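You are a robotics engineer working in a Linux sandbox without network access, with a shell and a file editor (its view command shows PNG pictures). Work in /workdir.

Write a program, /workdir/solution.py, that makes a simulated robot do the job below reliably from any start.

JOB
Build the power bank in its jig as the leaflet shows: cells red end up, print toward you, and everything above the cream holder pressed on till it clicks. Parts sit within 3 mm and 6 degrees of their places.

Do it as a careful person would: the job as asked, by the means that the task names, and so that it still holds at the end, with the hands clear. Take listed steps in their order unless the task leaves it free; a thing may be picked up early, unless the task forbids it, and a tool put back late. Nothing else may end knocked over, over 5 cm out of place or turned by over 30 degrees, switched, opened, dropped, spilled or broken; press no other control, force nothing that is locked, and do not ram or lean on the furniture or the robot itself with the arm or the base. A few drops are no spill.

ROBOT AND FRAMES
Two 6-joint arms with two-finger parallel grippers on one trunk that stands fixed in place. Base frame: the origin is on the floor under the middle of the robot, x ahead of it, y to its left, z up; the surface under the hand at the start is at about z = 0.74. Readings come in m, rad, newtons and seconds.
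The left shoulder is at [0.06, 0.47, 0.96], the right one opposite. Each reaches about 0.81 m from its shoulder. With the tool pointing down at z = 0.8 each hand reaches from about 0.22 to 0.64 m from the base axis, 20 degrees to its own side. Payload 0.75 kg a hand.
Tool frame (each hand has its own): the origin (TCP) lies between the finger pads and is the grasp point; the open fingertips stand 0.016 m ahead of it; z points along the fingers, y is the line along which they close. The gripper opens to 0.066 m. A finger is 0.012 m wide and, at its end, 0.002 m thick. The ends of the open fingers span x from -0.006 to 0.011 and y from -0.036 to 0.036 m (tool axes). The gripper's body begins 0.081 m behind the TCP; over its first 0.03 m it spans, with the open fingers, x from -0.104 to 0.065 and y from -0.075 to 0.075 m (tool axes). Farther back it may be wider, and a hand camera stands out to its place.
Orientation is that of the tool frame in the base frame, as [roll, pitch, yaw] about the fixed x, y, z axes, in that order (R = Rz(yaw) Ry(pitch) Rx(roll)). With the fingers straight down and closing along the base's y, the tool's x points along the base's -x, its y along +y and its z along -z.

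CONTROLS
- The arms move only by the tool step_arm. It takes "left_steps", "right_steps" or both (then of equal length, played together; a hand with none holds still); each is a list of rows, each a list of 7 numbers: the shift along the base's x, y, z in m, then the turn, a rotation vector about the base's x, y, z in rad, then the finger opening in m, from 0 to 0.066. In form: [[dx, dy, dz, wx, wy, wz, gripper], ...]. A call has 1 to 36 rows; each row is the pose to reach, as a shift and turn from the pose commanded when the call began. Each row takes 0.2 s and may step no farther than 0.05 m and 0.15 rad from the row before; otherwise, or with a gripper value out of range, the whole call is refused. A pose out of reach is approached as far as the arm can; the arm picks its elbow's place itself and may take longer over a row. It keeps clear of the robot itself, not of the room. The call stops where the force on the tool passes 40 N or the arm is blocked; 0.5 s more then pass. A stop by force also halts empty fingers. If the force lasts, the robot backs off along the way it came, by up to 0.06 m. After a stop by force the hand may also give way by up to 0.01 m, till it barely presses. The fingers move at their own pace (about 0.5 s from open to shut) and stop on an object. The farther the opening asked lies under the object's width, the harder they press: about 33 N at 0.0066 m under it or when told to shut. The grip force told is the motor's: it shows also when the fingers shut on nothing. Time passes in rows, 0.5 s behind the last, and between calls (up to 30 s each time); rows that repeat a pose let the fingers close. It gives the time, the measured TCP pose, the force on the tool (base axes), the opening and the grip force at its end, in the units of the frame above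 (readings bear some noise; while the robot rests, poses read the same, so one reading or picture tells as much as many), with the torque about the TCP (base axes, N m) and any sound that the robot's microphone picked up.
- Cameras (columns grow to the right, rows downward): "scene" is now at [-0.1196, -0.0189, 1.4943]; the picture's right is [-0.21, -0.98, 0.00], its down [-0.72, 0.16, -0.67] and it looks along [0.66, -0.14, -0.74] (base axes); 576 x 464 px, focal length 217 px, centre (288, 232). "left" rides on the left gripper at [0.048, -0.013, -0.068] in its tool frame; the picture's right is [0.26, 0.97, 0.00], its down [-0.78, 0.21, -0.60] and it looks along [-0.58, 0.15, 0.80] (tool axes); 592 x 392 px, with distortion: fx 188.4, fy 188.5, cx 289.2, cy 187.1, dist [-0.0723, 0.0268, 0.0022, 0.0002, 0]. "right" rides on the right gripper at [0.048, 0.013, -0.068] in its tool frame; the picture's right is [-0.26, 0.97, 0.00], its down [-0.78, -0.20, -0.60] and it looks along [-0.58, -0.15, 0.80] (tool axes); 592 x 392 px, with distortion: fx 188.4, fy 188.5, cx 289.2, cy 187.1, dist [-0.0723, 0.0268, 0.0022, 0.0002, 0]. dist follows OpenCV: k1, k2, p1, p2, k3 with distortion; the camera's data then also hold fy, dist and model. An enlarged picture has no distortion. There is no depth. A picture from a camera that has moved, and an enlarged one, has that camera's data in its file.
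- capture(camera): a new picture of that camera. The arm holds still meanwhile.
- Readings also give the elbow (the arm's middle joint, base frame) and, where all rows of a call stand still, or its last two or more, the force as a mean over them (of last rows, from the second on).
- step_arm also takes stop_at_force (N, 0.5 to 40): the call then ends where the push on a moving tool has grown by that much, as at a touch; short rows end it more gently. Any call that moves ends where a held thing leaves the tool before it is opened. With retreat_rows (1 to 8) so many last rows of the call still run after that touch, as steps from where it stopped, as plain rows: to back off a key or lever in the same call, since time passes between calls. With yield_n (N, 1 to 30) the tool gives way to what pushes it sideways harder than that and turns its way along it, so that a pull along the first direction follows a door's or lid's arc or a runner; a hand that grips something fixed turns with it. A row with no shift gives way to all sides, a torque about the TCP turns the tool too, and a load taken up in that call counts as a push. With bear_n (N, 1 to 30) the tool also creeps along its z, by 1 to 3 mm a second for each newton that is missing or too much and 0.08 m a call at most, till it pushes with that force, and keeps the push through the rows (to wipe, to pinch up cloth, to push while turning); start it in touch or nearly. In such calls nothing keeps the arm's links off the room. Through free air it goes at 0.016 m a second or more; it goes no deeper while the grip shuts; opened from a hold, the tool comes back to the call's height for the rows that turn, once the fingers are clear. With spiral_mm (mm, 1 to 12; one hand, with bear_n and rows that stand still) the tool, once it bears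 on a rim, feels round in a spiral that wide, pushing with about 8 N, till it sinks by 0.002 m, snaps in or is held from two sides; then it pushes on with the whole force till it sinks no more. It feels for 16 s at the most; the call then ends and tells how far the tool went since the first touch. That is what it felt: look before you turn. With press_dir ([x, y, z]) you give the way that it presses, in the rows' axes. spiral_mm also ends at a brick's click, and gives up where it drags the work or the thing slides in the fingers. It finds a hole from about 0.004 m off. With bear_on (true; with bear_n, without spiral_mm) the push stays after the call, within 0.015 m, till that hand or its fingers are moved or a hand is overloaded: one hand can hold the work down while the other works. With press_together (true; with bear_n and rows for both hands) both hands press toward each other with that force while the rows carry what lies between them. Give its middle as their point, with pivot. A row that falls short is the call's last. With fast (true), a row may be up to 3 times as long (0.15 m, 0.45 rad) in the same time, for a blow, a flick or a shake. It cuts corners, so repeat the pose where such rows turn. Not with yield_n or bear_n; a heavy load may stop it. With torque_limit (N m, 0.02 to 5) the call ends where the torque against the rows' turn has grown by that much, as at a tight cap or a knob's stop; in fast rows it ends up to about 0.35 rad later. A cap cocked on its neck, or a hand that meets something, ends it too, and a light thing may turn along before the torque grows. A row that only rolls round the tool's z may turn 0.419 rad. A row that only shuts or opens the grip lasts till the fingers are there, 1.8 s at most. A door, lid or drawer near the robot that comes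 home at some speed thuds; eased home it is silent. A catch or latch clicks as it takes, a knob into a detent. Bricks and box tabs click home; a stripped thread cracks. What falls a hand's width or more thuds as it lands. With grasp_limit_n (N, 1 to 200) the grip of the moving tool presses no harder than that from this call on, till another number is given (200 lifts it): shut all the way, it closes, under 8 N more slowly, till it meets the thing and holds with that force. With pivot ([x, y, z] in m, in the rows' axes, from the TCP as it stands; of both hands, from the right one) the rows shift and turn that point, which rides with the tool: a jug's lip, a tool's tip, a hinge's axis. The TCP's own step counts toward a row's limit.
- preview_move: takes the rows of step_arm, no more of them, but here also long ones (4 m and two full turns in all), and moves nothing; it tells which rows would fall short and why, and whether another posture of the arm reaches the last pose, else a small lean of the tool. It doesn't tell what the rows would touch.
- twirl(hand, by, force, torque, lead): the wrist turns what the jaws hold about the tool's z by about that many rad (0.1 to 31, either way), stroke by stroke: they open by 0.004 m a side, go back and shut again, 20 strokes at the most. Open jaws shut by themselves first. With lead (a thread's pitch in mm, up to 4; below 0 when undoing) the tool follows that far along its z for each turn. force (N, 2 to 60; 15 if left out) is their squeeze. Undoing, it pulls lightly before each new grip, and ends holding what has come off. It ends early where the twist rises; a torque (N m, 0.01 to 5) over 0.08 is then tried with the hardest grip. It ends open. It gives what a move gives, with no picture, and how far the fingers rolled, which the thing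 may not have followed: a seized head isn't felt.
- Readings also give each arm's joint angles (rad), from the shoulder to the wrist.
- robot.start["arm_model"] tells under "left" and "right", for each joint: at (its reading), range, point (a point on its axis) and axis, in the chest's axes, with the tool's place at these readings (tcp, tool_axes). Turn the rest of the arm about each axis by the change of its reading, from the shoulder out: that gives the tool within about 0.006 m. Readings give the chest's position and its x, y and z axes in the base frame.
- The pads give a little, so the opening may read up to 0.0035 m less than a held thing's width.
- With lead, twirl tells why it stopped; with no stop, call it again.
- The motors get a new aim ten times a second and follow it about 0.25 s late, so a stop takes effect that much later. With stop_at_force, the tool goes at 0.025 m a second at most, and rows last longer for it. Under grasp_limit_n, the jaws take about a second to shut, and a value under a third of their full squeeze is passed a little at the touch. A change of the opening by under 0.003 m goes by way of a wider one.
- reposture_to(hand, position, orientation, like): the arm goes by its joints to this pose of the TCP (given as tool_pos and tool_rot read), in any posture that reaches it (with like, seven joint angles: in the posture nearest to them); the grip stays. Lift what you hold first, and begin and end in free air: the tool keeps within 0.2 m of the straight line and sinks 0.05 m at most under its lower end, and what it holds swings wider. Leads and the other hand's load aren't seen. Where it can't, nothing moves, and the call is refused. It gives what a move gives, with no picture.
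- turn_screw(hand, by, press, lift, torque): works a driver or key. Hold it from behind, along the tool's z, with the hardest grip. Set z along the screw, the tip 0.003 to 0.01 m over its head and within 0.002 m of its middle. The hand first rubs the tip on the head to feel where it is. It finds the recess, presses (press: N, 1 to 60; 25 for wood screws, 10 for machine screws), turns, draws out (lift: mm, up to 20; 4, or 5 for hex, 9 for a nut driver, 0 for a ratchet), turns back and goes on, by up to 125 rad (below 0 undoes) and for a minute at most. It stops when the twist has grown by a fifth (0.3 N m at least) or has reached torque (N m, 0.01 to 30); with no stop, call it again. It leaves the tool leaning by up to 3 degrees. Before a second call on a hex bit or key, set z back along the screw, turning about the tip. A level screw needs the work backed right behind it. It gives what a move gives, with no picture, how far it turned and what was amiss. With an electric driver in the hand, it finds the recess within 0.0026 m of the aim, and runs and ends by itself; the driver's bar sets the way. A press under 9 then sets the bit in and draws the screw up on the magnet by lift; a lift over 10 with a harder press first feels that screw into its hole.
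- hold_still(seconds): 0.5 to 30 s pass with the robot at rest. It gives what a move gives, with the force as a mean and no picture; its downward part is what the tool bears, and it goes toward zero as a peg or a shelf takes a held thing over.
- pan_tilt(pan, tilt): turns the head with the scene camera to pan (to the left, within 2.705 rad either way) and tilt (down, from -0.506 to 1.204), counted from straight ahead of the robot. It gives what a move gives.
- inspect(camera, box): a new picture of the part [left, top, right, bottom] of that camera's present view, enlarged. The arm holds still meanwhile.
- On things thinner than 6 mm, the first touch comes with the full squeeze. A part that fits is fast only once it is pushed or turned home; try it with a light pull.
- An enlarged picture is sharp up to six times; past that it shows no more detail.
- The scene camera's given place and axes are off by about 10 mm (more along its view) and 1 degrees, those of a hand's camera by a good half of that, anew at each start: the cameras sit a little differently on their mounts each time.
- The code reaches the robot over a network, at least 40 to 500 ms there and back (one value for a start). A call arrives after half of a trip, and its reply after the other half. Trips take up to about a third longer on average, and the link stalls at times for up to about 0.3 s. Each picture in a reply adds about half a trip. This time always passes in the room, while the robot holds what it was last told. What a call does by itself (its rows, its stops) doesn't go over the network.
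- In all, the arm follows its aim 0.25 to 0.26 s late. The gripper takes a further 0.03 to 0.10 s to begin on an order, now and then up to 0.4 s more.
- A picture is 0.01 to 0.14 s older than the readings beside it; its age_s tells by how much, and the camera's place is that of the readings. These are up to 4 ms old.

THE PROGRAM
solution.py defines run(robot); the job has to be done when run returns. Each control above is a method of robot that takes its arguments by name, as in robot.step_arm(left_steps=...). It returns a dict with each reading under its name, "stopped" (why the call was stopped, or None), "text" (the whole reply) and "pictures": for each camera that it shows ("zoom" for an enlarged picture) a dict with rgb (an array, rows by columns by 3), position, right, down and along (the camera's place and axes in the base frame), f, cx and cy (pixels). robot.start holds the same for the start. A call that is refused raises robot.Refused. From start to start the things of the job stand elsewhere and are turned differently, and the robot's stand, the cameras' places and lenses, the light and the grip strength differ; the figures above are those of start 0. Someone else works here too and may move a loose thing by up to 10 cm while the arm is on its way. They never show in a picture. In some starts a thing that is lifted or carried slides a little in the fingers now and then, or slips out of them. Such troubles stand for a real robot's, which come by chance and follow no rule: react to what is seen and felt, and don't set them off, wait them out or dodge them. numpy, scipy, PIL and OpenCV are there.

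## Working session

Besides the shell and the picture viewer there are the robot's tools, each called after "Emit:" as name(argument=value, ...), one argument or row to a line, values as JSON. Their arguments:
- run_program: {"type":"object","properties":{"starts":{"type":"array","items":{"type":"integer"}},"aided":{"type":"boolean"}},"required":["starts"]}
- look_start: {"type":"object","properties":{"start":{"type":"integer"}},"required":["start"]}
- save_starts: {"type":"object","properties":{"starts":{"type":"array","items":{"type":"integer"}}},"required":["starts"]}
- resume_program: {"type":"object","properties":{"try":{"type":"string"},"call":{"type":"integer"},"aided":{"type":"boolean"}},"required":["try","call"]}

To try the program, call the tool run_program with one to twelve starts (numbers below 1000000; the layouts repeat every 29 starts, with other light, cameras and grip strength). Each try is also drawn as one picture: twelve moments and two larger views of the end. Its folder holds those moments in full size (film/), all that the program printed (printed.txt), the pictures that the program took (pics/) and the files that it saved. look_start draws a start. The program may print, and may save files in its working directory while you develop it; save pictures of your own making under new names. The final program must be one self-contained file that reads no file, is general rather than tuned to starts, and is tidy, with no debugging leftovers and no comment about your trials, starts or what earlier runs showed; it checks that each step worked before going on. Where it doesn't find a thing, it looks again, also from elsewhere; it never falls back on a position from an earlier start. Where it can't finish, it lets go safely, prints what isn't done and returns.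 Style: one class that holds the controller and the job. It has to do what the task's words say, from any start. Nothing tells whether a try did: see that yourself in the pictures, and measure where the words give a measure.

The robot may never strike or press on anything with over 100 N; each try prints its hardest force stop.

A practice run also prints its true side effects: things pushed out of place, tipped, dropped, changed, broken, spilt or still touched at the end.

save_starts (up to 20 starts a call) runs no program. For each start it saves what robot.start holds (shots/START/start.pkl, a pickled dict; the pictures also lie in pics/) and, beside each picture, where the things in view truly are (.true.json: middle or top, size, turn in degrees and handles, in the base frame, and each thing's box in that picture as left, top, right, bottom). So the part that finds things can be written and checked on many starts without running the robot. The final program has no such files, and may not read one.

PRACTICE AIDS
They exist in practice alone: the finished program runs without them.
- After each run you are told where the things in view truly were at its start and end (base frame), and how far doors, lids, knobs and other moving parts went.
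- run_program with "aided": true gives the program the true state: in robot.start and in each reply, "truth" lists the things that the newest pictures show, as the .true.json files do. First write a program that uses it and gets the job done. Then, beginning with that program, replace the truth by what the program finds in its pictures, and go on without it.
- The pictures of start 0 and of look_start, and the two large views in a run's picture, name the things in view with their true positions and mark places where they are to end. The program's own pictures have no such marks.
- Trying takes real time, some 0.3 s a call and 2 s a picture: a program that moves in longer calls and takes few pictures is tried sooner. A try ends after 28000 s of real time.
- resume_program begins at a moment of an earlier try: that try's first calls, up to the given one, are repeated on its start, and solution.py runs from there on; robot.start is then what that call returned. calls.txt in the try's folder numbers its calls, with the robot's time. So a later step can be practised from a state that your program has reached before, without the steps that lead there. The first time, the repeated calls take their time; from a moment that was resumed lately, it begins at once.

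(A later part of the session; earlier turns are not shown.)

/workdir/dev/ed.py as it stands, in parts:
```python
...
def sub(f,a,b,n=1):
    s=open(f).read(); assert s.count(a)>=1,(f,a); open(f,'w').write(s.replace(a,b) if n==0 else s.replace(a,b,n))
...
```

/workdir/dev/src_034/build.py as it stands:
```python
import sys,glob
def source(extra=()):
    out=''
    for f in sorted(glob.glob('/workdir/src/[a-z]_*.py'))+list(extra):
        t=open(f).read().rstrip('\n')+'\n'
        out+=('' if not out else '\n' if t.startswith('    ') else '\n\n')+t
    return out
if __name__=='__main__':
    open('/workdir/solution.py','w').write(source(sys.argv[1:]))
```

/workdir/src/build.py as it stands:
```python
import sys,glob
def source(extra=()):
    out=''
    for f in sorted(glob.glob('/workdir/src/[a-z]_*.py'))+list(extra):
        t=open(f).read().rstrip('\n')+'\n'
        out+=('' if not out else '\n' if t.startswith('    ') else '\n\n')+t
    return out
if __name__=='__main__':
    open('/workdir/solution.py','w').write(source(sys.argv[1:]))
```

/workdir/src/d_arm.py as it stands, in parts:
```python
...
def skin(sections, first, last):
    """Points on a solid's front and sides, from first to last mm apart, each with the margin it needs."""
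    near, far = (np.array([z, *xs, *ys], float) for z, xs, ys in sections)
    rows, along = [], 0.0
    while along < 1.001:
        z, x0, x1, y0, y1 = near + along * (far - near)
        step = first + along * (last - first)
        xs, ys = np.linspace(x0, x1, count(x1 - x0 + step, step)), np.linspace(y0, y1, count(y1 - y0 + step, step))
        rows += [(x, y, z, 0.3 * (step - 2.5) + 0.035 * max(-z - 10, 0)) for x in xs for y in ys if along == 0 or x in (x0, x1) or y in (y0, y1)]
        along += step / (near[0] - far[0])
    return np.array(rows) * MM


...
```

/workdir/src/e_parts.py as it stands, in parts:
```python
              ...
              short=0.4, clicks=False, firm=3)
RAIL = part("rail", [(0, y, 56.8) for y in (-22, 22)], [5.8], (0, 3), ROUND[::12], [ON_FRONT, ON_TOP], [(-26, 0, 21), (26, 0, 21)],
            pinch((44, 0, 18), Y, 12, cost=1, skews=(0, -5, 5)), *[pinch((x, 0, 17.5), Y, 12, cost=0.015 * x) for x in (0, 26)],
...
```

```bash
cd /workdir; cat src/f_job.py
```

```text
# ---------------------------------------------------------------- the controller

LEARNING = np.array([0.5, 0.6, 0.35, 0.15, 0.15, 0.15])
PARKED = np.array([-0.15, -0.45, 1.75, 0, 1.6, 0])


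class Snag(Exception):
    """A step did not work out."""


class PowerBankBuilder:
    def __init__(self, robot):
        self.robot = robot
        self.random = np.random.default_rng(0)
        self.arms = [self.new_arm("right", 1), self.new_arm("left", -1)]
        self.lenses = robot.start["pictures"]
        self.room = pose(turn(Z * np.pi / 2), (-0.065, -0.6225, -0.748))
        self.head = EYE
        self.things = []
        self.last_seen = {}
        self.mat_colours = {}
        self.most_found = np.inf
        self.owed = 0
        self.popped = False
        self.faults = []
        self.note(robot.start)

    # ------------------------------------------------------------ talking to the robot

    @staticmethod
    def new_arm(name, side):
        mirror = np.diag([1, side, 1, 1]) @ MOUNT @ np.diag([side, 1, 1, 1])
        return Record(name=name, signs=np.array([side, 1, 1, side, 1, side]), shoulder=np.array([0.06, -0.47 * side, 0.96]),
                      mount=mirror, eye=mirror, base=EYE, bias=np.zeros(6), sightings=[], trim=np.zeros((2, 6)), ways=np.zeros(6),
                      width=WIDEST, held=None)

    def note(self, reply):
        """Takes in a reply's readings, and counts the clicks that are still owed."""
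        heard = reply.get("heard") or ""
        self.owed = max(self.owed + heard.count("pop") - heard.count("snap"), 0)
        self.popped |= "pop" in heard
        for arm in self.arms:
            if arm.name + "_tool_pos" in reply:
                rot = Rotation.from_euler("xyz", reply[arm.name + "_tool_rot"]).as_matrix()
                arm.counted = np.array(reply[arm.name + "_joint angles"])[READ] * arm.signs
                arm.joints = joints_for(pose(rot, reply[arm.name + "_tool_pos"] - arm.shoulder), arm.counted, 0.08 * MM, 0.002)
                arm.opening = reply[arm.name + "_gripper_width"]
                if arm.held:
                    arm.held.pose = self.tool(arm) @ inverse(arm.grasp)
        return reply

    def call(self, control, mover=None, aim=None, **arguments):
        """Runs one of the robot's controls, keeping track of the moving arm's aim and of what the hands hold."""
        reply = self.note(getattr(self.robot, control)(**arguments))
        halted = "commanded pose is now" in (reply.get("stopped") or "")
        short = any("out of reach" in key for key in reply)
        if mover:
            mover.aim = mover.joints if halted else mover.joints + self.lead(mover, mover.joints, mover.ways) if short else aim
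        for arm in self.arms:
            if arm.held and arm.opening < 0.6 * arm.grip_width - MM:
                thing, arm.held = arm.held, None
                self.forget(thing)
                raise Snag("the %s slipped out of the fingers" % thing.part.name)
        if halted or short:
            raise Snag("the %s arm %s" % (mover.name, "was stopped" if halted else "fell short"))
        return reply

    def other(self, arm):
        return self.arms[arm is self.arms[0]]

    def tool(self, arm, joints=None):
        """The tool's true pose in the station's frame."""
        return arm.base @ chain((arm.joints if joints is None else joints) + arm.bias)[0]

    def postures(self, arm, tools):
        return joint_solutions(inverse(arm.base) @ tools) - arm.bias

    def posture_near(self, arm, tools, joints):
        """Of the two postures for each tool pose, the one nearer to these joints."""
        both = self.postures(arm, tools)
        first = np.abs(both[..., 0, :] - joints).sum(-1) < np.abs(both[..., 1, :] - joints).sum(-1)
        return np.where(first[..., None], both[..., 0, :], both[..., 1, :])

    # ------------------------------------------------------------ moving

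    def lead(self, arm, joints, ways):
        """How far the joints' aims must lead them so that they move these ways (-1 to 1)."""
        torques = weight_torques(joints)
        trim = np.where(ways > 0, arm.trim[1], arm.trim[0])
        return ways * (DRAG + LOADED_DRAG * np.abs(torques)) - SAG * torques + np.abs(ways) * trim

    def play(self, arm, aims, width=None):
        """Plays joint aims as rows of step_arm; the fingers take up a new opening in the last row."""
        stops = np.vstack([arm.aim, aims])
        tools = chain(stops)[0]
        strides = np.linalg.norm(offset(tools[:-1], tools[1:]).reshape(-1, 2, 3), axis=2) / [0.04, 0.12]
        aims = np.vstack([np.linspace(a, b, int(stride.max()) + 2)[1:] for a, b, stride in zip(stops, stops[1:], strides)])
        while len(aims) > 36:
            self.play(arm, aims[:30])
            aims = aims[30:]
        rows = np.c_[offset(chain(arm.aim)[0], chain(aims)[0]), np.full(len(aims), arm.width)]
        arm.width = rows[-1, 6] = arm.width if width is None else float(np.clip(width, 0, WIDEST))
        return self.call("step_arm", arm, aims[-1], **{arm.name + "_steps": rows.tolist()})

    def grip(self, arm, width):
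        self.play(arm, [arm.aim], width)

    def relax(self, arm):
        """Takes the strain off the joints, so that the arm neither creeps nor bears on anything."""
        arm.ways = np.zeros(6)
        self.play(arm, [arm.joints + self.lead(arm, arm.joints, arm.ways)])

    def swing(self, arm, joints, splits=2):
        """Goes to a posture through free air, in shorter swings if the robot refuses a long one."""
        ways = np.sign(joints - arm.joints)
        aim = np.clip(joints + self.lead(arm, joints, 0.7 * ways), LOWEST + 0.005, HIGHEST - 0.005)
        tool = chain(aim)[0]
        try:
            self.call("reposture_to", arm, aim, hand=arm.name, position=(tool[:3, 3] + arm.shoulder).tolist(),
                      orientation=Rotation.from_matrix(tool[:3, :3]).as_euler("xyz").tolist(), like=np.insert(aim * arm.signs, 2, 0).tolist())
            arm.ways = ways
            arm.trim *= 0.5
        except self.robot.Refused:
            if splits:
                for stop in ((arm.joints + joints) / 2, joints):
                    self.swing(arm, stop, splits - 1)
            else:
                rows = int(np.abs(joints - arm.joints).sum() / 0.06) + 2
                self.follow(arm, np.linspace(arm.joints, joints, min(rows, 35))[1:], learn=False)

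    def follow(self, arm, path, width=None, learn=True):
        """Leads the joints along a path, taking up each joint's slack where it turns back."""
        start = last = arm.joints
        lag, aims, driven = arm.aim - arm.joints, [], np.zeros(6, bool)
        for joints in path:
            moving = np.abs(joints - last) > 0.0005
            arm.ways = np.where(moving, np.sign(joints - last), arm.ways)
            driven |= moving
            lag = np.where(driven, self.lead(arm, joints, arm.ways), lag)
            if not aims:
                aims.append(start + lag)
            aims.append(joints + lag)
            last = np.where(moving, joints, last)
        reply = self.play(arm, aims, width)
        if learn:
            missing = LEARNING * np.clip(arm.aim - arm.joints - self.lead(arm, arm.joints, arm.ways), -0.008, 0.008)
            telling = np.maximum(np.abs(arm.joints - start), np.abs(last - start)) > 0.003
            arm.trim[(arm.ways > 0).astype(int), np.arange(6)] += np.where(driven & telling, missing, 0)
        return reply

    def straight(self, arm, start, goal, pace):
        """The joint path from a posture straight to a tool pose, in steps of pace metres at most."""
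        begin = self.tool(arm, start)
        step = offset(begin, goal)
        rows = int(np.clip(np.ceil(max(np.linalg.norm(step[:3]), 0.2 * np.linalg.norm(step[3:])) / pace), 1, 34))
        return self.posture_near(arm, nudged(begin, np.outer(np.arange(1, rows + 1) / rows, step)), start)

    def glide(self, arm, goal, pace=8 * MM, width=None, learn=True):
        path = self.straight(arm, arm.joints, goal, pace)
        if leeway(path).min() < 0:
            raise Snag("the way leads out of reach")
        return self.follow(arm, path, width, learn)

    def dip(self, arm, depth):
        """Lowers or raises the tool by the shoulder alone, so that it does not stray."""
        turns = np.linspace(0, -depth / jacobian(arm.joints)[2, 1], count(abs(depth), 2.5 * MM) + 1)[1:]
        self.follow(arm, arm.joints + np.outer(turns, np.eye(6)[1]), learn=False)

    @staticmethod
    def give(arm, point):
        """By how much the joints' aims change for each newton with which a point of the tool is to bear down."""
        return -jacobian(arm.joints, point)[2] / STIFFNESS

    def settle(self, arm, goal, tolerance, point=PAD, tries=4, lever=0.0):
        """Corrects the arm until a point of the tool is where the goal has it, within a tolerance along x, y and z.

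        With a lever, all that lies so far from the point has to be about as near."""
        scale = np.r_[np.broadcast_to(tolerance, 3), [1.2 * MM / max(lever, 0.048)] * 3]
        for attempt in range(tries + 1):
            tool = self.tool(arm)
            miss = np.r_[carry(goal, point) - carry(tool, point), offset(tool, goal)[3:]] / scale
            if np.linalg.norm(miss) < 1 or attempt == tries:
                return np.linalg.norm(miss)
            rows = np.kron(np.eye(2), arm.base[:3, :3]) @ jacobian(arm.joints + arm.bias, point) / scale[:, None]
            self.follow(arm, [arm.joints + np.linalg.solve(rows.T @ rows + np.eye(6) / 0.025 ** 2, rows.T @ miss)])

    def arm_solids(self, arm):
        """The hand, the forearm and what the hand holds, as (shape, pose) pairs."""
        _, axes, points = chain(arm.joints + arm.bias)
        forearm = arm.base @ pose(np.column_stack([np.cross(axes[2], axes[3]), axes[2], axes[3]]), points[2])
        return self.hand_solids(arm) + [(FOREARM_SHAPE, forearm)] + ([(arm.held.part.shape, arm.held.pose)] if arm.held else [])

    def put(self, thing, m):
        """Takes a thing to be at this pose, also within the hand that holds it."""
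        thing.pose = m
        for arm in self.arms:
            if arm.held is thing:
                arm.grasp = inverse(m) @ self.tool(arm)

    def lying(self, but=None):
        """The things that no hand holds, as (shape, pose) pairs."""
        return [(thing.part.shape, thing.pose) for thing in self.things if thing is not but and all(thing is not arm.held for arm in self.arms)]

    def obstacles(self, but=None, arm=None):
        """All that is in a hand's way; with an arm, the other arm too."""
        return placed((ROOM, EYE), (PLATFORM, self.room), (STATION, EYE), (BASE, EYE), *self.lying(but), *(self.arm_solids(self.other(arm)) if arm else []))

    def arm_gaps(self, arm, joints, solids):
        """How far the arm and its load stay from the solids in these postures."""
        tools, _, points = chain(joints + arm.bias)
        tools, points = arm.base @ tools, carry(arm.base, points)
        forearm = points[:, 2:3] + np.linspace(0, 1, 8)[:, None] * (points[:, 3:4] - points[:, 2:3])
        gaps = np.minimum(hand_gaps(tools, arm.opening, solids), distances(forearm, solids, 0.07).min(1) - 0.045)
        if arm.held:
            gaps = np.minimum(gaps, distances(carry(tools @ inverse(arm.grasp), arm.held.part.points), solids).min(1))
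        return gaps

    def way_to(self, arm, goal, solids):
        """Postures by way of which the arm gets to the goal without touching anything."""
        start = arm.joints
        ends = self.arm_gaps(arm, np.array([start, goal]), solids)
        tips = self.tool(arm, np.array([start, goal]))[:, :3, 3]

        def free(a, b, margin):
            path = np.linspace(a, b, int(np.abs(b - a).max() / 0.04) + 3)
            away = np.linalg.norm(self.tool(arm, path)[:, None, :3, 3] - tips, axis=2)
            return (self.arm_gaps(arm, path, solids) > np.minimum((ends - MM + 0.12 * away).min(1), margin)).all()

        def raised(joints, by):
            return np.clip(joints + by * np.array([0, -1, 0.25, 0, 0, 0]), LOWEST + 0.05, HIGHEST - 0.05)

        for margin in (16 * MM, 8 * MM) * int(ends[1] > -4 * MM):
            routes = [[], [raised((start + goal) / 2, 0.2)], [raised((start + goal) / 2, 0.45)]]
            routes += [[raised(start, by), raised(goal, by)] for by in (0.12, 0.25, 0.5, 0.8)]
            routes += [[raised(end, self.random.uniform(0.05, 0.7)) + self.random.normal(0, 0.12, 6) * [1, 0, 1, 1, 1, 0] for end in (start, goal)] for _ in range(25)]
            for route in routes:
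                stops = np.clip([start] + route + [goal], LOWEST, HIGHEST)
                if all(free(a, b, margin) for a, b in zip(stops, stops[1:])):
                    return stops
        raise Snag("there is no free way for the %s arm" % arm.name)

    def travel(self, arm, goal):
        """Takes the arm to a posture, in swings that stay near straight lines."""
        stops = self.way_to(arm, goal, self.obstacles(arm=arm))
        for a, b in zip(stops, stops[1:]):
            for pieces in range(1, 6):
                tips = self.tool(arm, np.linspace(a, b, 8 * pieces + 1))[:, :3, 3]
                bows = np.array([tips[8 * i:8 * i + 9] - np.linspace(tips[8 * i], tips[8 * i + 8], 9) for i in range(pieces)])
                if np.linalg.norm(bows, axis=2).max() < 0.13 and bows[..., 2].min() > -0.03:
                    break
            for joints in np.linspace(a, b, pieces + 1)[1:]:
                self.swing(arm, joints)

    def park(self, arm):
        if np.abs(arm.joints - PARKED).max() > 0.1:
            self.travel(arm, PARKED)

    # ------------------------------------------------------------ looking

    def hand_solids(self, arm):
        return [(body, self.tool(arm)) for body in (fingers_shape(arm.opening), PALM_SHAPE)]

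    def look(self, arm, points=None):
        """A picture from a hand's camera (the scene camera, without an arm), enlarged to frame the points."""
        name = arm.name if arm else "scene"
        lens = self.lenses[name]
        size = np.array(lens["rgb"].shape[1::-1])
        low, high = np.zeros(2), size
        if points is not None:
            local = carry(inverse(self.tool(arm) @ arm.eye if arm else self.head), points.reshape(-1, 3))
            flat = np.clip(local[:, :2] / np.maximum(local[:, 2:], 0.01), -1.6, 1.6)
            k1, k2 = lens.get("dist", (0, 0))[:2]
            square = np.square(flat).sum(1, keepdims=True)
            pixels = np.clip(lens["f"] * flat * (1 + k1 * square + k2 * square ** 2) + [lens["cx"], lens["cy"]], 0, size)
            span = size * np.clip((np.ptp(pixels, axis=0) / size).max(), 1 / 6, 1)
            low = np.clip((pixels.min(0) + pixels.max(0) - span) / 2, 0, size - span)
            high = low + span
        pic = picture(self.call("inspect", camera=name, box=np.r_[low, high].round().astype(int).tolist())["pictures"]["zoom"])
        if arm:
            arm.joints = joints_for(shifted(pic.pose @ inverse(arm.mount), -arm.shoulder), arm.counted, 0.08 * MM, 0.001)
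        pic.pose = self.tool(arm) @ arm.eye if arm else self.head
        pic.hands = [body for each in self.arms for body in self.arm_solids(each)[:1 if each is arm else 3]]
        pic.name, pic.blockers = name, placed(*pic.hands).planes
        return pic

    def look_at(self, arm, thing, also=np.zeros((0, 3))):
        """A picture of a thing and of some more points, with all that may hide the thing."""
        middle = carry(thing.pose, thing.part.middle)
        pic = self.look(arm, np.vstack([middle + (carry(thing.pose, thing.part.points) - middle) * 1.15, middle + 0.02 * np.r_[np.eye(3), -np.eye(3)], also]))
        pic.blockers = placed(*pic.hands, *self.lying(thing), (BASE, EYE), (FIXTURES, EYE), (PLATFORM, self.room)).planes
        return pic

    def vantages(self, arm, target, distance, zeniths=(0, 50 * DEG), n=1500):
        """Postures from which the hand's camera sees a point above the fingertips."""
        zenith, azimuth, roll = self.random.uniform([zeniths[0], -np.pi, -np.pi], [zeniths[1], np.pi, np.pi], (n, 3)).T
        rot = turn(np.outer(azimuth, Z)) @ turn(np.outer(np.pi + zenith, Y)) @ turn(np.outer(roll, Z))
        cameras = pose(rot @ turn(-0.38 * X), target - distance * rot[:, :, 2])
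        joints = self.postures(arm, cameras @ inverse(arm.eye)).reshape(-1, 6)
        return joints[leeway(joints) > 0.4]

    # ------------------------------------------------------------ calibration

    def find_station(self):
        """Finds the station with the scene camera, and so where the robot stands."""
        told = picture(self.lenses["scene"]).pose
        for cover in (spread([0.05, 0.03, 0.01], [0.02, 0.02, 0.03]), spread(0.005, 0.01)):
            self.head = self.room @ told
            self.stand()
            pic = self.look(None, STATION.corners[0] * 1.1)
            found = locate(STATION, EYE, pic, cover, 20000)
            self.head = inverse(found.pose) @ self.head
            step = offset(found.pose, EYE)
            self.room = pose(turn(step[5] * Z), step[:3] * [1, 1, 0]) @ self.room
        self.stand()
        pic.pose = self.head
        self.balance(pic)
        return found

    def stand(self):
        for arm in self.arms:
            arm.base = self.room @ pose(at=arm.shoulder)

    def find_fingers(self, arm):
        """Finds how the hand's camera sits, from the fingers in its pictures."""
        found = Record(pose=EYE, cover=about(spread(6 * MM, 0.008), EYE, arm.mount[:3, 3]))
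        for width in (0.03, WIDEST):
            self.grip(arm, width)
            pic = self.look(arm, carry(self.tool(arm), np.array([(0, y, z) for y in (-0.04, 0.04) for z in (-0.025, 0.03)])))
            pic.pose, pic.blockers = arm.mount, pic.blockers[:0]
            found = locate(fingers_shape(arm.opening), found.pose, pic, found.cover + spread(0.2 * MM, 0.001), 4000)
        arm.eye = inverse(found.pose) @ arm.mount
        arm.fingers = inverse(arm.eye), np.linalg.inv(np.linalg.cholesky(found.cover + spread(0.2 * MM, 0.002)))
        return found

    def sight_station(self, arm):
        """Takes the station in the hand camera's view as one more measurement of the arm."""
        pic = self.look(arm)
        doubt = 0.15 if len(arm.sightings) > 3 else 1
        found = locate(STATION, EYE, pic, about(spread(0.015 * doubt, 0.04 * doubt), EYE, pic.pose[:3, 3]), 5000)
        if found.match > 0.45 and found.seen > 80:
            self.balance(pic)
            cover = found.cover + about(spread(0.3 * MM, 0.0015), EYE, pic.pose[:3, 3])
            arm.sightings.append((arm.joints, inverse(pic.pose) @ found.pose, np.linalg.inv(np.linalg.cholesky(cover))))
            self.adjust(arm)
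        return found

    def adjust(self, arm):
        """Fits the joints' zeros, the camera's mount and the shoulder's place to all sightings."""
        joints, stations, weights = map(np.array, zip(*arm.sightings))
        eye, base = inverse(arm.fingers[0]), self.room @ pose(at=arm.shoulder)
        usual = np.array([0.01] * 3 + [0.04] * 3 + [0.015, 0.015, 0.004, 0.004, 0.004, 0.02])

        def misfit(p):
            arm.bias, arm.base, arm.eye = p[:6], nudged(base, p[6:12]), nudged(EYE, p[12:]) @ eye
            misses = weights @ offset(EYE, self.tool(arm, joints) @ arm.eye @ stations)[..., None]
            return np.r_[misses.ravel(), p[:12] / usual, arm.fingers[1] @ p[12:]]

        return misfit(least_squares(misfit, np.zeros(18), loss="soft_l1", f_scale=2, x_scale=0.01, diff_step=None, max_nfev=30).x)

    def calibrate(self, arm):
        side = arm.signs[0]
        for x, y in ((150, -150), (0, 0), (50, -100), (-50, -150), (0, 0), (150, -100), (-70, -100), (0, -50)):
            target = np.array([x if side > 0 else -x - 180, y, 0]) * MM
            joints = self.vantages(arm, target, 0.3)
            tools = self.tool(arm, joints)
            joints = joints[(carry(tools, SKIN[::4, :3])[..., 2].min(1) > 0.14) & (hand_gaps(tools, WIDEST, placed((ROOM, EYE))) > 0.015)]
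            novelty = np.min([np.linalg.norm(np.sin((joints - before[0]) / 2), axis=1) for before in arm.sightings or [(PARKED,)]], axis=0)
            self.swing(arm, joints[np.argmax(novelty - 0.08 * np.abs(joints - arm.joints).sum(1))])
            self.sight_station(arm)
        self.swing(arm, PARKED)

    def prepare(self):
        self.stand()
        for arm in self.arms:
            self.swing(arm, PARKED)
        print(round(self.find_station().match, 2), self.room[:3, 3])  #D
        for arm in self.arms:
            found = self.find_fingers(arm)
            self.calibrate(arm)
            arm.home = arm.base
            print(arm.name, round(found.match, 2), len(arm.sightings), round(self.adjust(arm).std(), 2))  #D
        self.midline = np.mean([arm.home[0, 3] for arm in self.arms])
```

```bash
cd /workdir; cat src/a_pose.py; grep -n "def distances" -A16 src/b_shapes.py
```

```text
"""Builds the power bank in its jig."""
from types import SimpleNamespace as Record

import cv2
import numpy as np
from scipy.optimize import least_squares
from scipy.spatial import ConvexHull
from scipy.spatial.transform import Rotation

MM = 1e-3
DEG = np.pi / 180
EYE = np.eye(4)
X, Y, Z = np.eye(3)


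# ---------------------------------------------------------------- poses
# Poses are 4 x 4 matrices; most helpers also take stacks of them.

def unit(v):
    v = np.asarray(v, float)
    return v / np.maximum(np.linalg.norm(v, axis=-1, keepdims=True), 1e-12)


def turn(rotvec):
    rotvec = np.asarray(rotvec, float)
    return Rotation.from_rotvec(rotvec.reshape(-1, 3)).as_matrix().reshape(rotvec.shape + (3,))


def pose(rot=np.eye(3), at=(0, 0, 0)):
    rot, at = np.asarray(rot), np.asarray(at, float)
    m = np.zeros(np.broadcast_shapes(rot.shape[:-2], at.shape[:-1]) + (4, 4))
    m[..., :3, :3], m[..., :3, 3], m[..., 3, 3] = rot, at, 1
    return m


def inverse(m):
    back = np.swapaxes(m[..., :3, :3], -1, -2)
    return pose(back, -(back @ m[..., :3, 3:])[..., 0])


def carry(m, points):
    """Points given in the frame of pose m, in the frame that m is given in."""
    at = m[..., None, :3, 3] if np.ndim(points) > 1 else m[..., :3, 3]
    return np.asarray(points) @ np.swapaxes(m[..., :3, :3], -1, -2) + at


def shifted(m, by):
    return pose(m[..., :3, :3], m[..., :3, 3] + by)


def nudged(m, step):
    """Pose m after a shift step[:3] and a turn step[3:] about its own origin."""
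    return pose(turn(step[..., 3:]) @ m[..., :3, :3], m[..., :3, 3] + step[..., :3])


def offset(a, b):
    """The step with which nudged() takes pose a to pose b."""
    rot = b[..., :3, :3] @ np.swapaxes(a[..., :3, :3], -1, -2)
    rotvec = Rotation.from_matrix(rot.reshape(-1, 3, 3)).as_rotvec().reshape(rot.shape[:-1])
    return np.concatenate([b[..., :3, 3] - a[..., :3, 3], rotvec], axis=-1)


def box_corners(middle, half):
    return np.asarray(middle) + np.asarray(half) * (2 * np.mgrid[:2, :2, :2].reshape(3, -1).T - 1)


def spread(shift, angle):
    """The covariance of a pose from the standard deviations of its place and its turn."""
    return np.diag(np.square(np.r_[np.broadcast_to(shift, 3), np.broadcast_to(angle, 3)]))


def about(cover, m, centre):
    """A covariance of shifts and turns about a centre, as one about the origin of pose m."""
    lever = np.eye(6)
    lever[:3, 3:] = np.cross(np.eye(3), m[:3, 3] - centre).T
    return lever @ cover @ lever.T


def turned(cover, rot):
    """A covariance given in the axes rot, in the axes that rot is given in."""
    both = np.kron(np.eye(2), rot)
    return both @ cover @ both.T
174:def distances(points, solids, cap=25 * MM):
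175-    """How far each point is at least from the solids (negative inside), up to cap."""
176-    flat = points.reshape(-1, 3).astype(np.float32)
177-    out = np.full(len(flat), cap, np.float32)
178-    order = np.flatnonzero(flat[:, 2] < solids.high[:, 2].max(initial=-1) + cap)
179-    order = order[np.argsort(flat[order, 0])]
180-    x, y, z = columns = np.ascontiguousarray(flat[order].T)
181-    for planes, low, high in zip(solids.planes.astype(np.float32), solids.low - cap, solids.high + cap):
182-        span = slice(*np.searchsorted(x, np.float32([low[0], high[0]])))
183-        near = span.start + np.flatnonzero((y[span] > low[1]) & (y[span] < high[1]) & (z[span] > low[2]) & (z[span] < high[2]))
184-        if len(near):
185-            depth = (planes[:, :3] @ columns[:, near] + planes[:, 3:]).max(0)
186-            out[order[near]] = np.minimum(out[order[near]], depth)
187-    return out.reshape(points.shape[:-1])
188-
189-
190-def hidden(points, eye, planes):
```

```bash
cd /workdir/dev; cat > /tmp/e.py <<'EOF'
from ed import *
sub('d_arm.py',"0.3 * (step - 2.5) + 0.035 * max(-z - 10, 0))","min(0.3 * (step - 2.5) + 0.035 * max(-z - 10, 0), 8.3))")
EOF
./py /tmp/e.py; cd ../src; python3 build.py; cd ../dev; cat go.sh; cat x9.py; (timeout 500 ./py ideal.py rail board display 0 1 4 > /tmp/i1.txt 2>&1 &  timeout 500 ./py ideal.py rail board display 2 5 6 > /tmp/i2.txt 2>&1; wait); cat /tmp/i1.txt /tmp/i2.txt
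```

```text
#!/bin/bash
# go.sh exp.py 'python lines'
cd /workdir/src; echo "$2" > /tmp/params.py; python3 build.py ../dev/rec.py ../dev/hand0.py ../dev/$1 /tmp/params.py; cd ..; python3 -c "import solution"; date
START = int(os.getcwd().split('start')[-1]) if 'start' in os.getcwd() else -1
def exp(job):
    skip = PLAN.get(START, SKIP)
    job.prepare()
    report, failed = [], 0
    for part, seat in job.steps():
        if part.name in skip: continue
        n = job.robot.n
        print('==', part.name, (seat[:3, 3] * 1e3).round(), 'call', n, 'real %.0f' % (time.time() - job.robot.t0))
        ok = job.step(part, seat)
        report.append('%s%s:%d' % (part.name, '' if ok else '-FAILED', job.robot.n - n))
        failed += not ok
        if failed > 1 or job.robot.n > LIMIT: break
    tell(' '.join(report), job.faults)
    for arm in job.arms: job.park(arm)
    job.look(None, box_corners((0, 0, .05), (.08, .05, .06)))
def run(robot): develop(robot, exp)
0 calls 270 cpu 31 ra:Pl,Tr,I2 ra:Pl27~30,Tr15,I9 bo:Pr,Tl,Tr,I1 di:Pr19,Tl19,Tr15,I11
1 calls 268 cpu 27 ra:Pl,Tr,I2 ra:Pr22,Tl17,Tr14,I9 bo:Pr,Tl,Tr,I1 di:Pr(shell),R(shell),Pr14,I13
4 calls 256 cpu 26 ra:Pr15,Tl,Tr,I2 ra:Pl29~10,Tr13,I8 bo:Pr,Tl,Tr,I1 di:Pr,I11
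2 calls 239 cpu 25 ra:Pl,Tr,I2 ra:Pl30,Tr15,I10 bo:Pr,Tl,Tr,I1 di:Pr13,I12
5 calls 271 cpu 13 ra:Pl,Tr,I2 ra:Pl22,Tr16,I10 bo:Pr,Tl,Tr,I1 di:Pr21,R,Pl16,Tr15,I11
6 calls 253 cpu 25 ra:Pl,Tr,I2 ra:RAKEl-4,Pl18,Tr14,I9 bo:Pr,Tl,Tr,I1 di:Pr14,I13
```

```bash
cd /workdir/dev; grep -n 'RAIL = ' src_034/e_parts.py; sed -i 's/for y in (-22, 22)\], \[5.8\]/for y in (22, -22)], [5.8]/' ../src/e_parts.py; (cd ../src; python3 build.py); (timeout 500 ./py ideal.py rail 0 1 4 > /tmp/i1.txt 2>&1 &  timeout 500 ./py ideal.py rail 2 5 6 > /tmp/i2.txt 2>&1; wait); cat /tmp/i1.txt /tmp/i2.txt; grep -h "^== \|Snag\|move\|sunk" ../runs/034_start[0-9]*/log.txt | grep -A12 "== rail" | head -150
```

```text
137:RAIL = part("rail", [(0, y, 56.8) for y in (22, -22)], [5.8], 3, (0, 0), ROUND[::12], [ON_FRONT, ON_TOP],
0 calls 136 cpu 12 ra:Pl15,Tr14,I9 ra:Pl21~30,Tr,I2
1 calls 156 cpu 9 ra:Pl14,Tr14,I9 ra:Pr16,Tl,Tr,I2
4 calls 153 cpu 8 ra:Pr21,Tl16,Tr13,I8 ra:Pl23~10,Tr,I2
2 calls 135 cpu 12 ra:Pl17,Tr15,I10 ra:Pl22,Tr,I2
5 calls 140 cpu 8 ra:Pl16,Tr16,I10 ra:Pl14,Tr,I2
6 calls 149 cpu 12 ra:Pl19,Tr14,I9 ra:RAKEl-4,Pl,Tr,I2
== rail [ 0. 22. 57.] call 503 real 1110
  move left pass 14.3
REFUSED reposture_to it found no way there; nothing moved
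  move right seat 11.9
   sunk [1.5 0.1 1.8] [ 8.  6. -2.] [-6.1, -4.7, 2.5]
== rail [  0. -22.  57.] call 564 real 1220
Snag: the fingers missed the rail.
REFUSED reposture_to it found no way there; nothing moved
Snag: the rail is not where it was.
REFUSED reposture_to it found no way there; nothing moved
REFUSED reposture_to it found no way there; nothing moved
Snag: the rail lay too far off and has been drawn nearer.
  move left pass 7.4
  move right seat 2.4
== cell [-39.  22.   4.] call 46 real 96
  move right seat 6.5
   sunk [0.2 0.7 2.9] [-2. -1. -1.] [11.9, 8.5, -4.1]
== cell [-13.  22.   4.] call 90 real 399
--
== rail [ 0. 22. 57.] call 449 real 1083
  move left pass 12.1
REFUSED reposture_to it found no way there; nothing moved
  move right seat 10.3
   sunk [ 1.9 -0.1  0. ] [-1. 10. -0.] [12.8, 2.8, 3.5]
== rail [  0. -22.  57.] call 508 real 1202
  move right pass 9.1
REFUSED reposture_to it found no way there; nothing moved
REFUSED reposture_to it found no way there; nothing moved
REFUSED reposture_to it found no way there; nothing moved
  move left pass 5.9
  move right seat 2.7
   sunk [ 0.9 -0.1  0.9] [ 2.  5. -3.] [-10.3, -5.1, 2.8]
== holder [ 0.  0. 56.] call 46 real 108
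  move left rest 8.1
REFUSED reposture_to it found no way there; nothing moved
  move right seat 3.2
   sunk [-0.2  0.8  0.3] [ 2. -2.  5.] [-1.9, -2.2, 4.5]
== rail [ 0. 22. 57.] call 119 real 411
  move left pass 10.1
  move right seat 7.2
   sunk [ 1.1 -0.8  2.2] [ 3.  4. -2.] [-13.8, -5.8, 5.1]
== rail [  0. -22.  57.] call 175 real 557
  move right pass 8.4
  move left pass 5.1
  move right seat 1.4
REFUSED reposture_to it found no way there; nothing moved
REFUSED reposture_to it found no way there; nothing moved
== board [ 0.  0. 66.] call 241 real 682
Snag: the board is not where it was.
  move right pass 8.4
REFUSED reposture_to it found no way there; nothing moved
REFUSED reposture_to it found no way there; nothing moved
  move left pass 4.4
  move right seat 0.8
--
== rail [ 0. 22. 57.] call 121 real 415
  move left pass 14.8
  move right seat 10.6
   sunk [ 1.8 -0.8  1.4] [ 5.  6. -6.] [-12.4, -4.4, 4.4]
== rail [  0. -22.  57.] call 256 real 674
Snag: the fingers missed the rail.
  move left pass 6.0
  move right seat 1.2
   sunk [0.6 1.3 0.9] [0. 7. 1.] [-0.7, -1.4, 4.4]
Snag: the rail is not in its seat.
Snag: no rail is to be seen.
Snag: no rail is to be seen.
Snag: no rail is to be seen.
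Snag: no rail is to be seen.
== holder [ 0.  0. 56.] call 46 real 107
  move left rest 11.8
  move right seat 7.8
--
== rail [ 0. 22. 57.] call 117 real 395
  move left pass 12.7
REFUSED reposture_to it found no way there; nothing moved
  move right seat 10.7
   sunk [ 1.4 -0.2  1.8] [7. 1. 0.] [2.9, 0.8, 3.0]
Snag: the rail is not in its seat.
  move left pass 13.0
  move right seat 10.7
   sunk [ 1.8  0.2 -0.1] [3. 6. 1.] [-11.1, -3.6, 1.2]
Snag: the rail is not in its seat.
Snag: the rail is not where it was.
Snag: the fingers missed the rail.
  move right pass 15.3
--
== rail [  0. -22.  57.] call 578 real 1178
Snag: no rail is to be seen.
Snag: no rail is to be seen.
Snag: no rail is to be seen.
Snag: no rail is to be seen.
Snag: no rail is to be seen.
Snag: no rail is to be seen.
== holder [ 0.  0. 56.] call 46 real 120
  move left rest 6.4
  move right seat 1.2
REFUSED reposture_to it found no way there; nothing moved
REFUSED reposture_to it found no way there; nothing moved
REFUSED reposture_to it found no way there; nothing moved
--
== rail [ 0. 22. 57.] call 113 real 386
  move left pass 15.5
  move right seat 12.6
   sunk [2.1 0.9 1.8] [-1.  7. -1.] [-13.7, -5.3, 6.3]
Snag: the rail is not in its seat.
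  move left pass 15.3
REFUSED reposture_to it found no way there; nothing moved
  move right seat 12.7
   sunk [1.9 0.7 3.2] [3. 6. 1.] [-16.6, -6.8, 2.8]
Snag: the rail is not in its seat.
Snag: no rail is to be seen.
Snag: no rail is to be seen.
Snag: no rail is to be seen.
--
== rail [  0. -22.  57.] call 678 real 1397
Snag: no rail is to be seen.
Snag: no rail is to be seen.
Snag: no rail is to be seen.
Snag: no rail is to be seen.
Snag: no rail is to be seen.
Snag: no rail is to be seen.
== cell [-39.  22.   4.] call 46 real 97
  move right seat 8.0
   sunk [0.3 1.  2.8] [ 5.  5. -4.] [14.2, 10.4, -3.4]
== cell [-13.  22.   4.] call 98 real 431
  move right seat 2.3
   sunk [2.  0.7 1.3] [ 6.  9. -2.] [4.3, 3.5, 5.5]
--
== rail [ 0. 22. 57.] call 547 real 1323
  move left pass 14.0
  move right seat 10.9
   sunk [ 1.8 -0.7  1.5] [ 5.  8. -5.] [13.6, 5.2, 4.3]
== rail [  0. -22.  57.] call 603 real 1450
  move left pass 7.4
  move right seat 2.9
== cell [-39.  22.   4.] call 46 real 100
  move right seat 3.4
   sunk [ 0.9 -0.6  1.5] [ 1.  1. -1.] [12.5, 8.6, -2.8]
== cell [-13.  22.   4.] call 93 real 429
  move left rest 6.8
  move right seat 3.4
   sunk [1.6 0.8 0.8] [1. 6. 1.] [2.3, 2.3, 4.8]
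== cell [13. 22.  4.] call 151 real 535
  move left rest 6.6
  move right seat 3.3
--
== rail [ 0. 22. 57.] call 626 real 1411
  move left pass 13.4
  move right seat 8.4
```

```bash
cd /workdir/dev; sed -i 's/for y in (22, -22)\], \[5.8\]/for y in (-22, 22)], [5.8]/' ../src/e_parts.py; grep -n 'RAIL = ' ../src/e_parts.py; cat rec.py hand0.py; ./go.sh x9.py "SKIP=(); LIMIT=1400; PLAN={}"; rm -rf src_035; cp -r ../src src_035
```

```text
141:RAIL = part("rail", [(0, y, 56.8) for y in (-22, 22)], [5.8], (0, 3), ROUND[::12], [ON_FRONT, ON_TOP], [(-26, 0, 21), (26, 0, 21)],
# ---- development recorder (never part of the final file)
import pickle, time, traceback, os, copy
np.set_printoptions(linewidth=220, suppress=True, precision=3)
import builtins
LOG = []
def print(*a, **k):
    with open('log.txt', 'a') as f: builtins.print(*a, **k, file=f)
def tell(*a):
    print(*a); builtins.print(*a)
KIND = {p.name: p for p in PARTS}
class Recorder:
    def __init__(s, robot):
        s.r = robot; s.start = robot.start; s.Refused = robot.Refused; s.log = []; s.n = 0; s.npic = 0; s.job = None; s.t0 = time.time(); s.views = []
    def __getattr__(s, name):
        def f(**kw):
            try: r = getattr(s.r, name)(**kw)
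            except s.Refused as e:
                s.log.append(dict(call=name, kw=kw, n=s.n, refused=str(e))); print('REFUSED', name, str(e)[:40 if name == 'reposture_to' else 200]); raise
            s.n += 1
            e = {k: v for k, v in r.items() if k != 'pictures'}; e.update(call=name, kw=kw, n=s.n); s.log.append(e); s.last = r
            for k in r:
                if 'sound' in k or 'heard' in k: print('  SOUND', s.n, k, r[k])
            if r.get('stopped'): print('  STOPPED', s.n, r['stopped'])
            return r
        return f
def save_view(job, pic, arm):
    n = job.robot.n
    cv2.imwrite('v%04d.png' % n, pic.rgb[..., ::-1])
    job.robot.views.append(dict(n=n, f=pic.f, centre=pic.centre, pose=pic.pose.copy(), blockers=pic.blockers, arm=arm.name if arm else None,
        tools={a.name: job.tool(a) for a in job.arms}, openings={a.name: a.opening for a in job.arms}))
    pic.n = n
def checkpoint(job, name=None):
    state = {k: v for k, v in job.__dict__.items() if k != 'robot'}
    for t in job.things: t.part = t.part.name
    pickle.dump(state, open('state_%04d.pkl' % job.robot.n, 'wb'))
    for t in job.things: t.part = KIND[t.part]
    if name != 'quiet': print('checkpoint', job.robot.n, name or '', 'real %.0f s' % (time.time() - job.robot.t0))
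def restore(job, path):
    job.__dict__.update(pickle.load(open(path, 'rb'))); job.robot.n = int(path[-8:-4])
    for t in job.things: t.part = KIND[t.part]
    job.note(job.robot.start)
class Dev(PowerBankBuilder):
    def trace(self, tag, found, before, frame=None, at=None):
        after = frame if found is None else found.pose
        step = offset(before, after)
        if at is not None:
            step[:3] = carry(after, at) - at
        if found is None:
            step[:3] = carry(after, PAD) - carry(before, PAD)
        elif frame is not None:
            step = (step.reshape(2, 3) @ frame[:3, :3]).ravel()
        print("   %d %s" % (self.robot.n, tag), "" if found is None else "%.2f/%d" % (found.match, found.seen), (step[:3] * 1e3).round(1), (step[3:] * 1e3).round(),
              "" if found is None else "sd %s %s" % ((np.sqrt(np.diag(found.cover))[:3] * 1e3).round(1), (np.sqrt(np.diag(found.cover))[3:] * 1e3).round()))
    def look(self, arm, points=None):
        pic = super().look(arm, points); save_view(self, pic, arm); checkpoint(self, 'quiet'); return pic
def develop(robot, f, cls=None):
    R = Recorder(robot); job = (cls or Dev)(R)
    try: f(job)
    except Exception as e: tell('EXC', repr(e)[:300], ' <- '.join('%s:%d' % (fr.name, fr.lineno) for fr in traceback.extract_tb(e.__traceback__)[::-1][:8]))
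    finally: pickle.dump((R.log, R.views), open('log.pkl', 'wb')); tell('calls', R.n, 'pics', len(R.views), 'real %.0f s' % (time.time() - R.t0), 'cpu %.0f' % time.process_time())
def tl(az, tilt, roll=0):
    """tool rotation: z tilted from straight down toward azimuth az (station frame); roll 0 = camera on the inner side"""
    return turn(Z * az * DEG) @ turn(Y * (180 - tilt) * DEG) @ turn(Z * roll * DEG)
def at_pad(rot, p): return pose(rot, np.array(p) * MM - rot @ PAD)
def goto(job, arm, T):
    S = job.postures(arm, T); S = S[leeway(S) > 0.02]
    if not len(S): raise Snag('no ik %s' % T[:3, 3])
    job.swing(arm, S[np.abs(S - arm.joints).sum(1).argmin()])
def miss(job, arm, T): return ((carry(job.tool(arm), PAD) - carry(T, PAD)) * 1e3).round(2), (offset(T, job.tool(arm))[3:] * 1e3).round(0)
def new_thing(part, m): return Record(part=part, pose=m, mishaps=0, seated=False)
def rough0(job):
    def at(part, x, y, z, yaw, rest=UPRIGHT):
        m = pose(turn(Z * np.pi / 2), (-0.065, -0.6225, -0.748)) @ pose(turn(Z * yaw * DEG), (x, y, z)) @ rest
        return new_thing(part, m @ pose(at=-part.middle))
    T = [at(CELL, *c, 0) for c in ((.448,.295,.7805),(.448,.243,.7805),(.448,.191,.7805),(.374,.163,.7725),(.546,.315,.7805),(.513,.243,.7805),(.513,.191,.7805),(.513,.139,.7805))]
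    T += [at(HOLDER,.653,.305,.762,123), at(RAIL,.599,.088,.7605,-146), at(RAIL,.41,.046,.754,97,ON_FRONT), at(BOARD,.5,.022,.7605,-90), at(DISPLAY,.501,-.138,.756,88),
          at(SHELL,.594,-.244,.792,44), at(LID,.376,-.318,.755,83), at(BUTTON,.453,-.2,.755,0), at(PLUG,.575,-.335,.758,0), at(PLUG,.535,.07,.758,0), at(PLUG,.33,-.17,.7445,0,ON_FRONT)]
    return T
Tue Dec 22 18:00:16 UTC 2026
```

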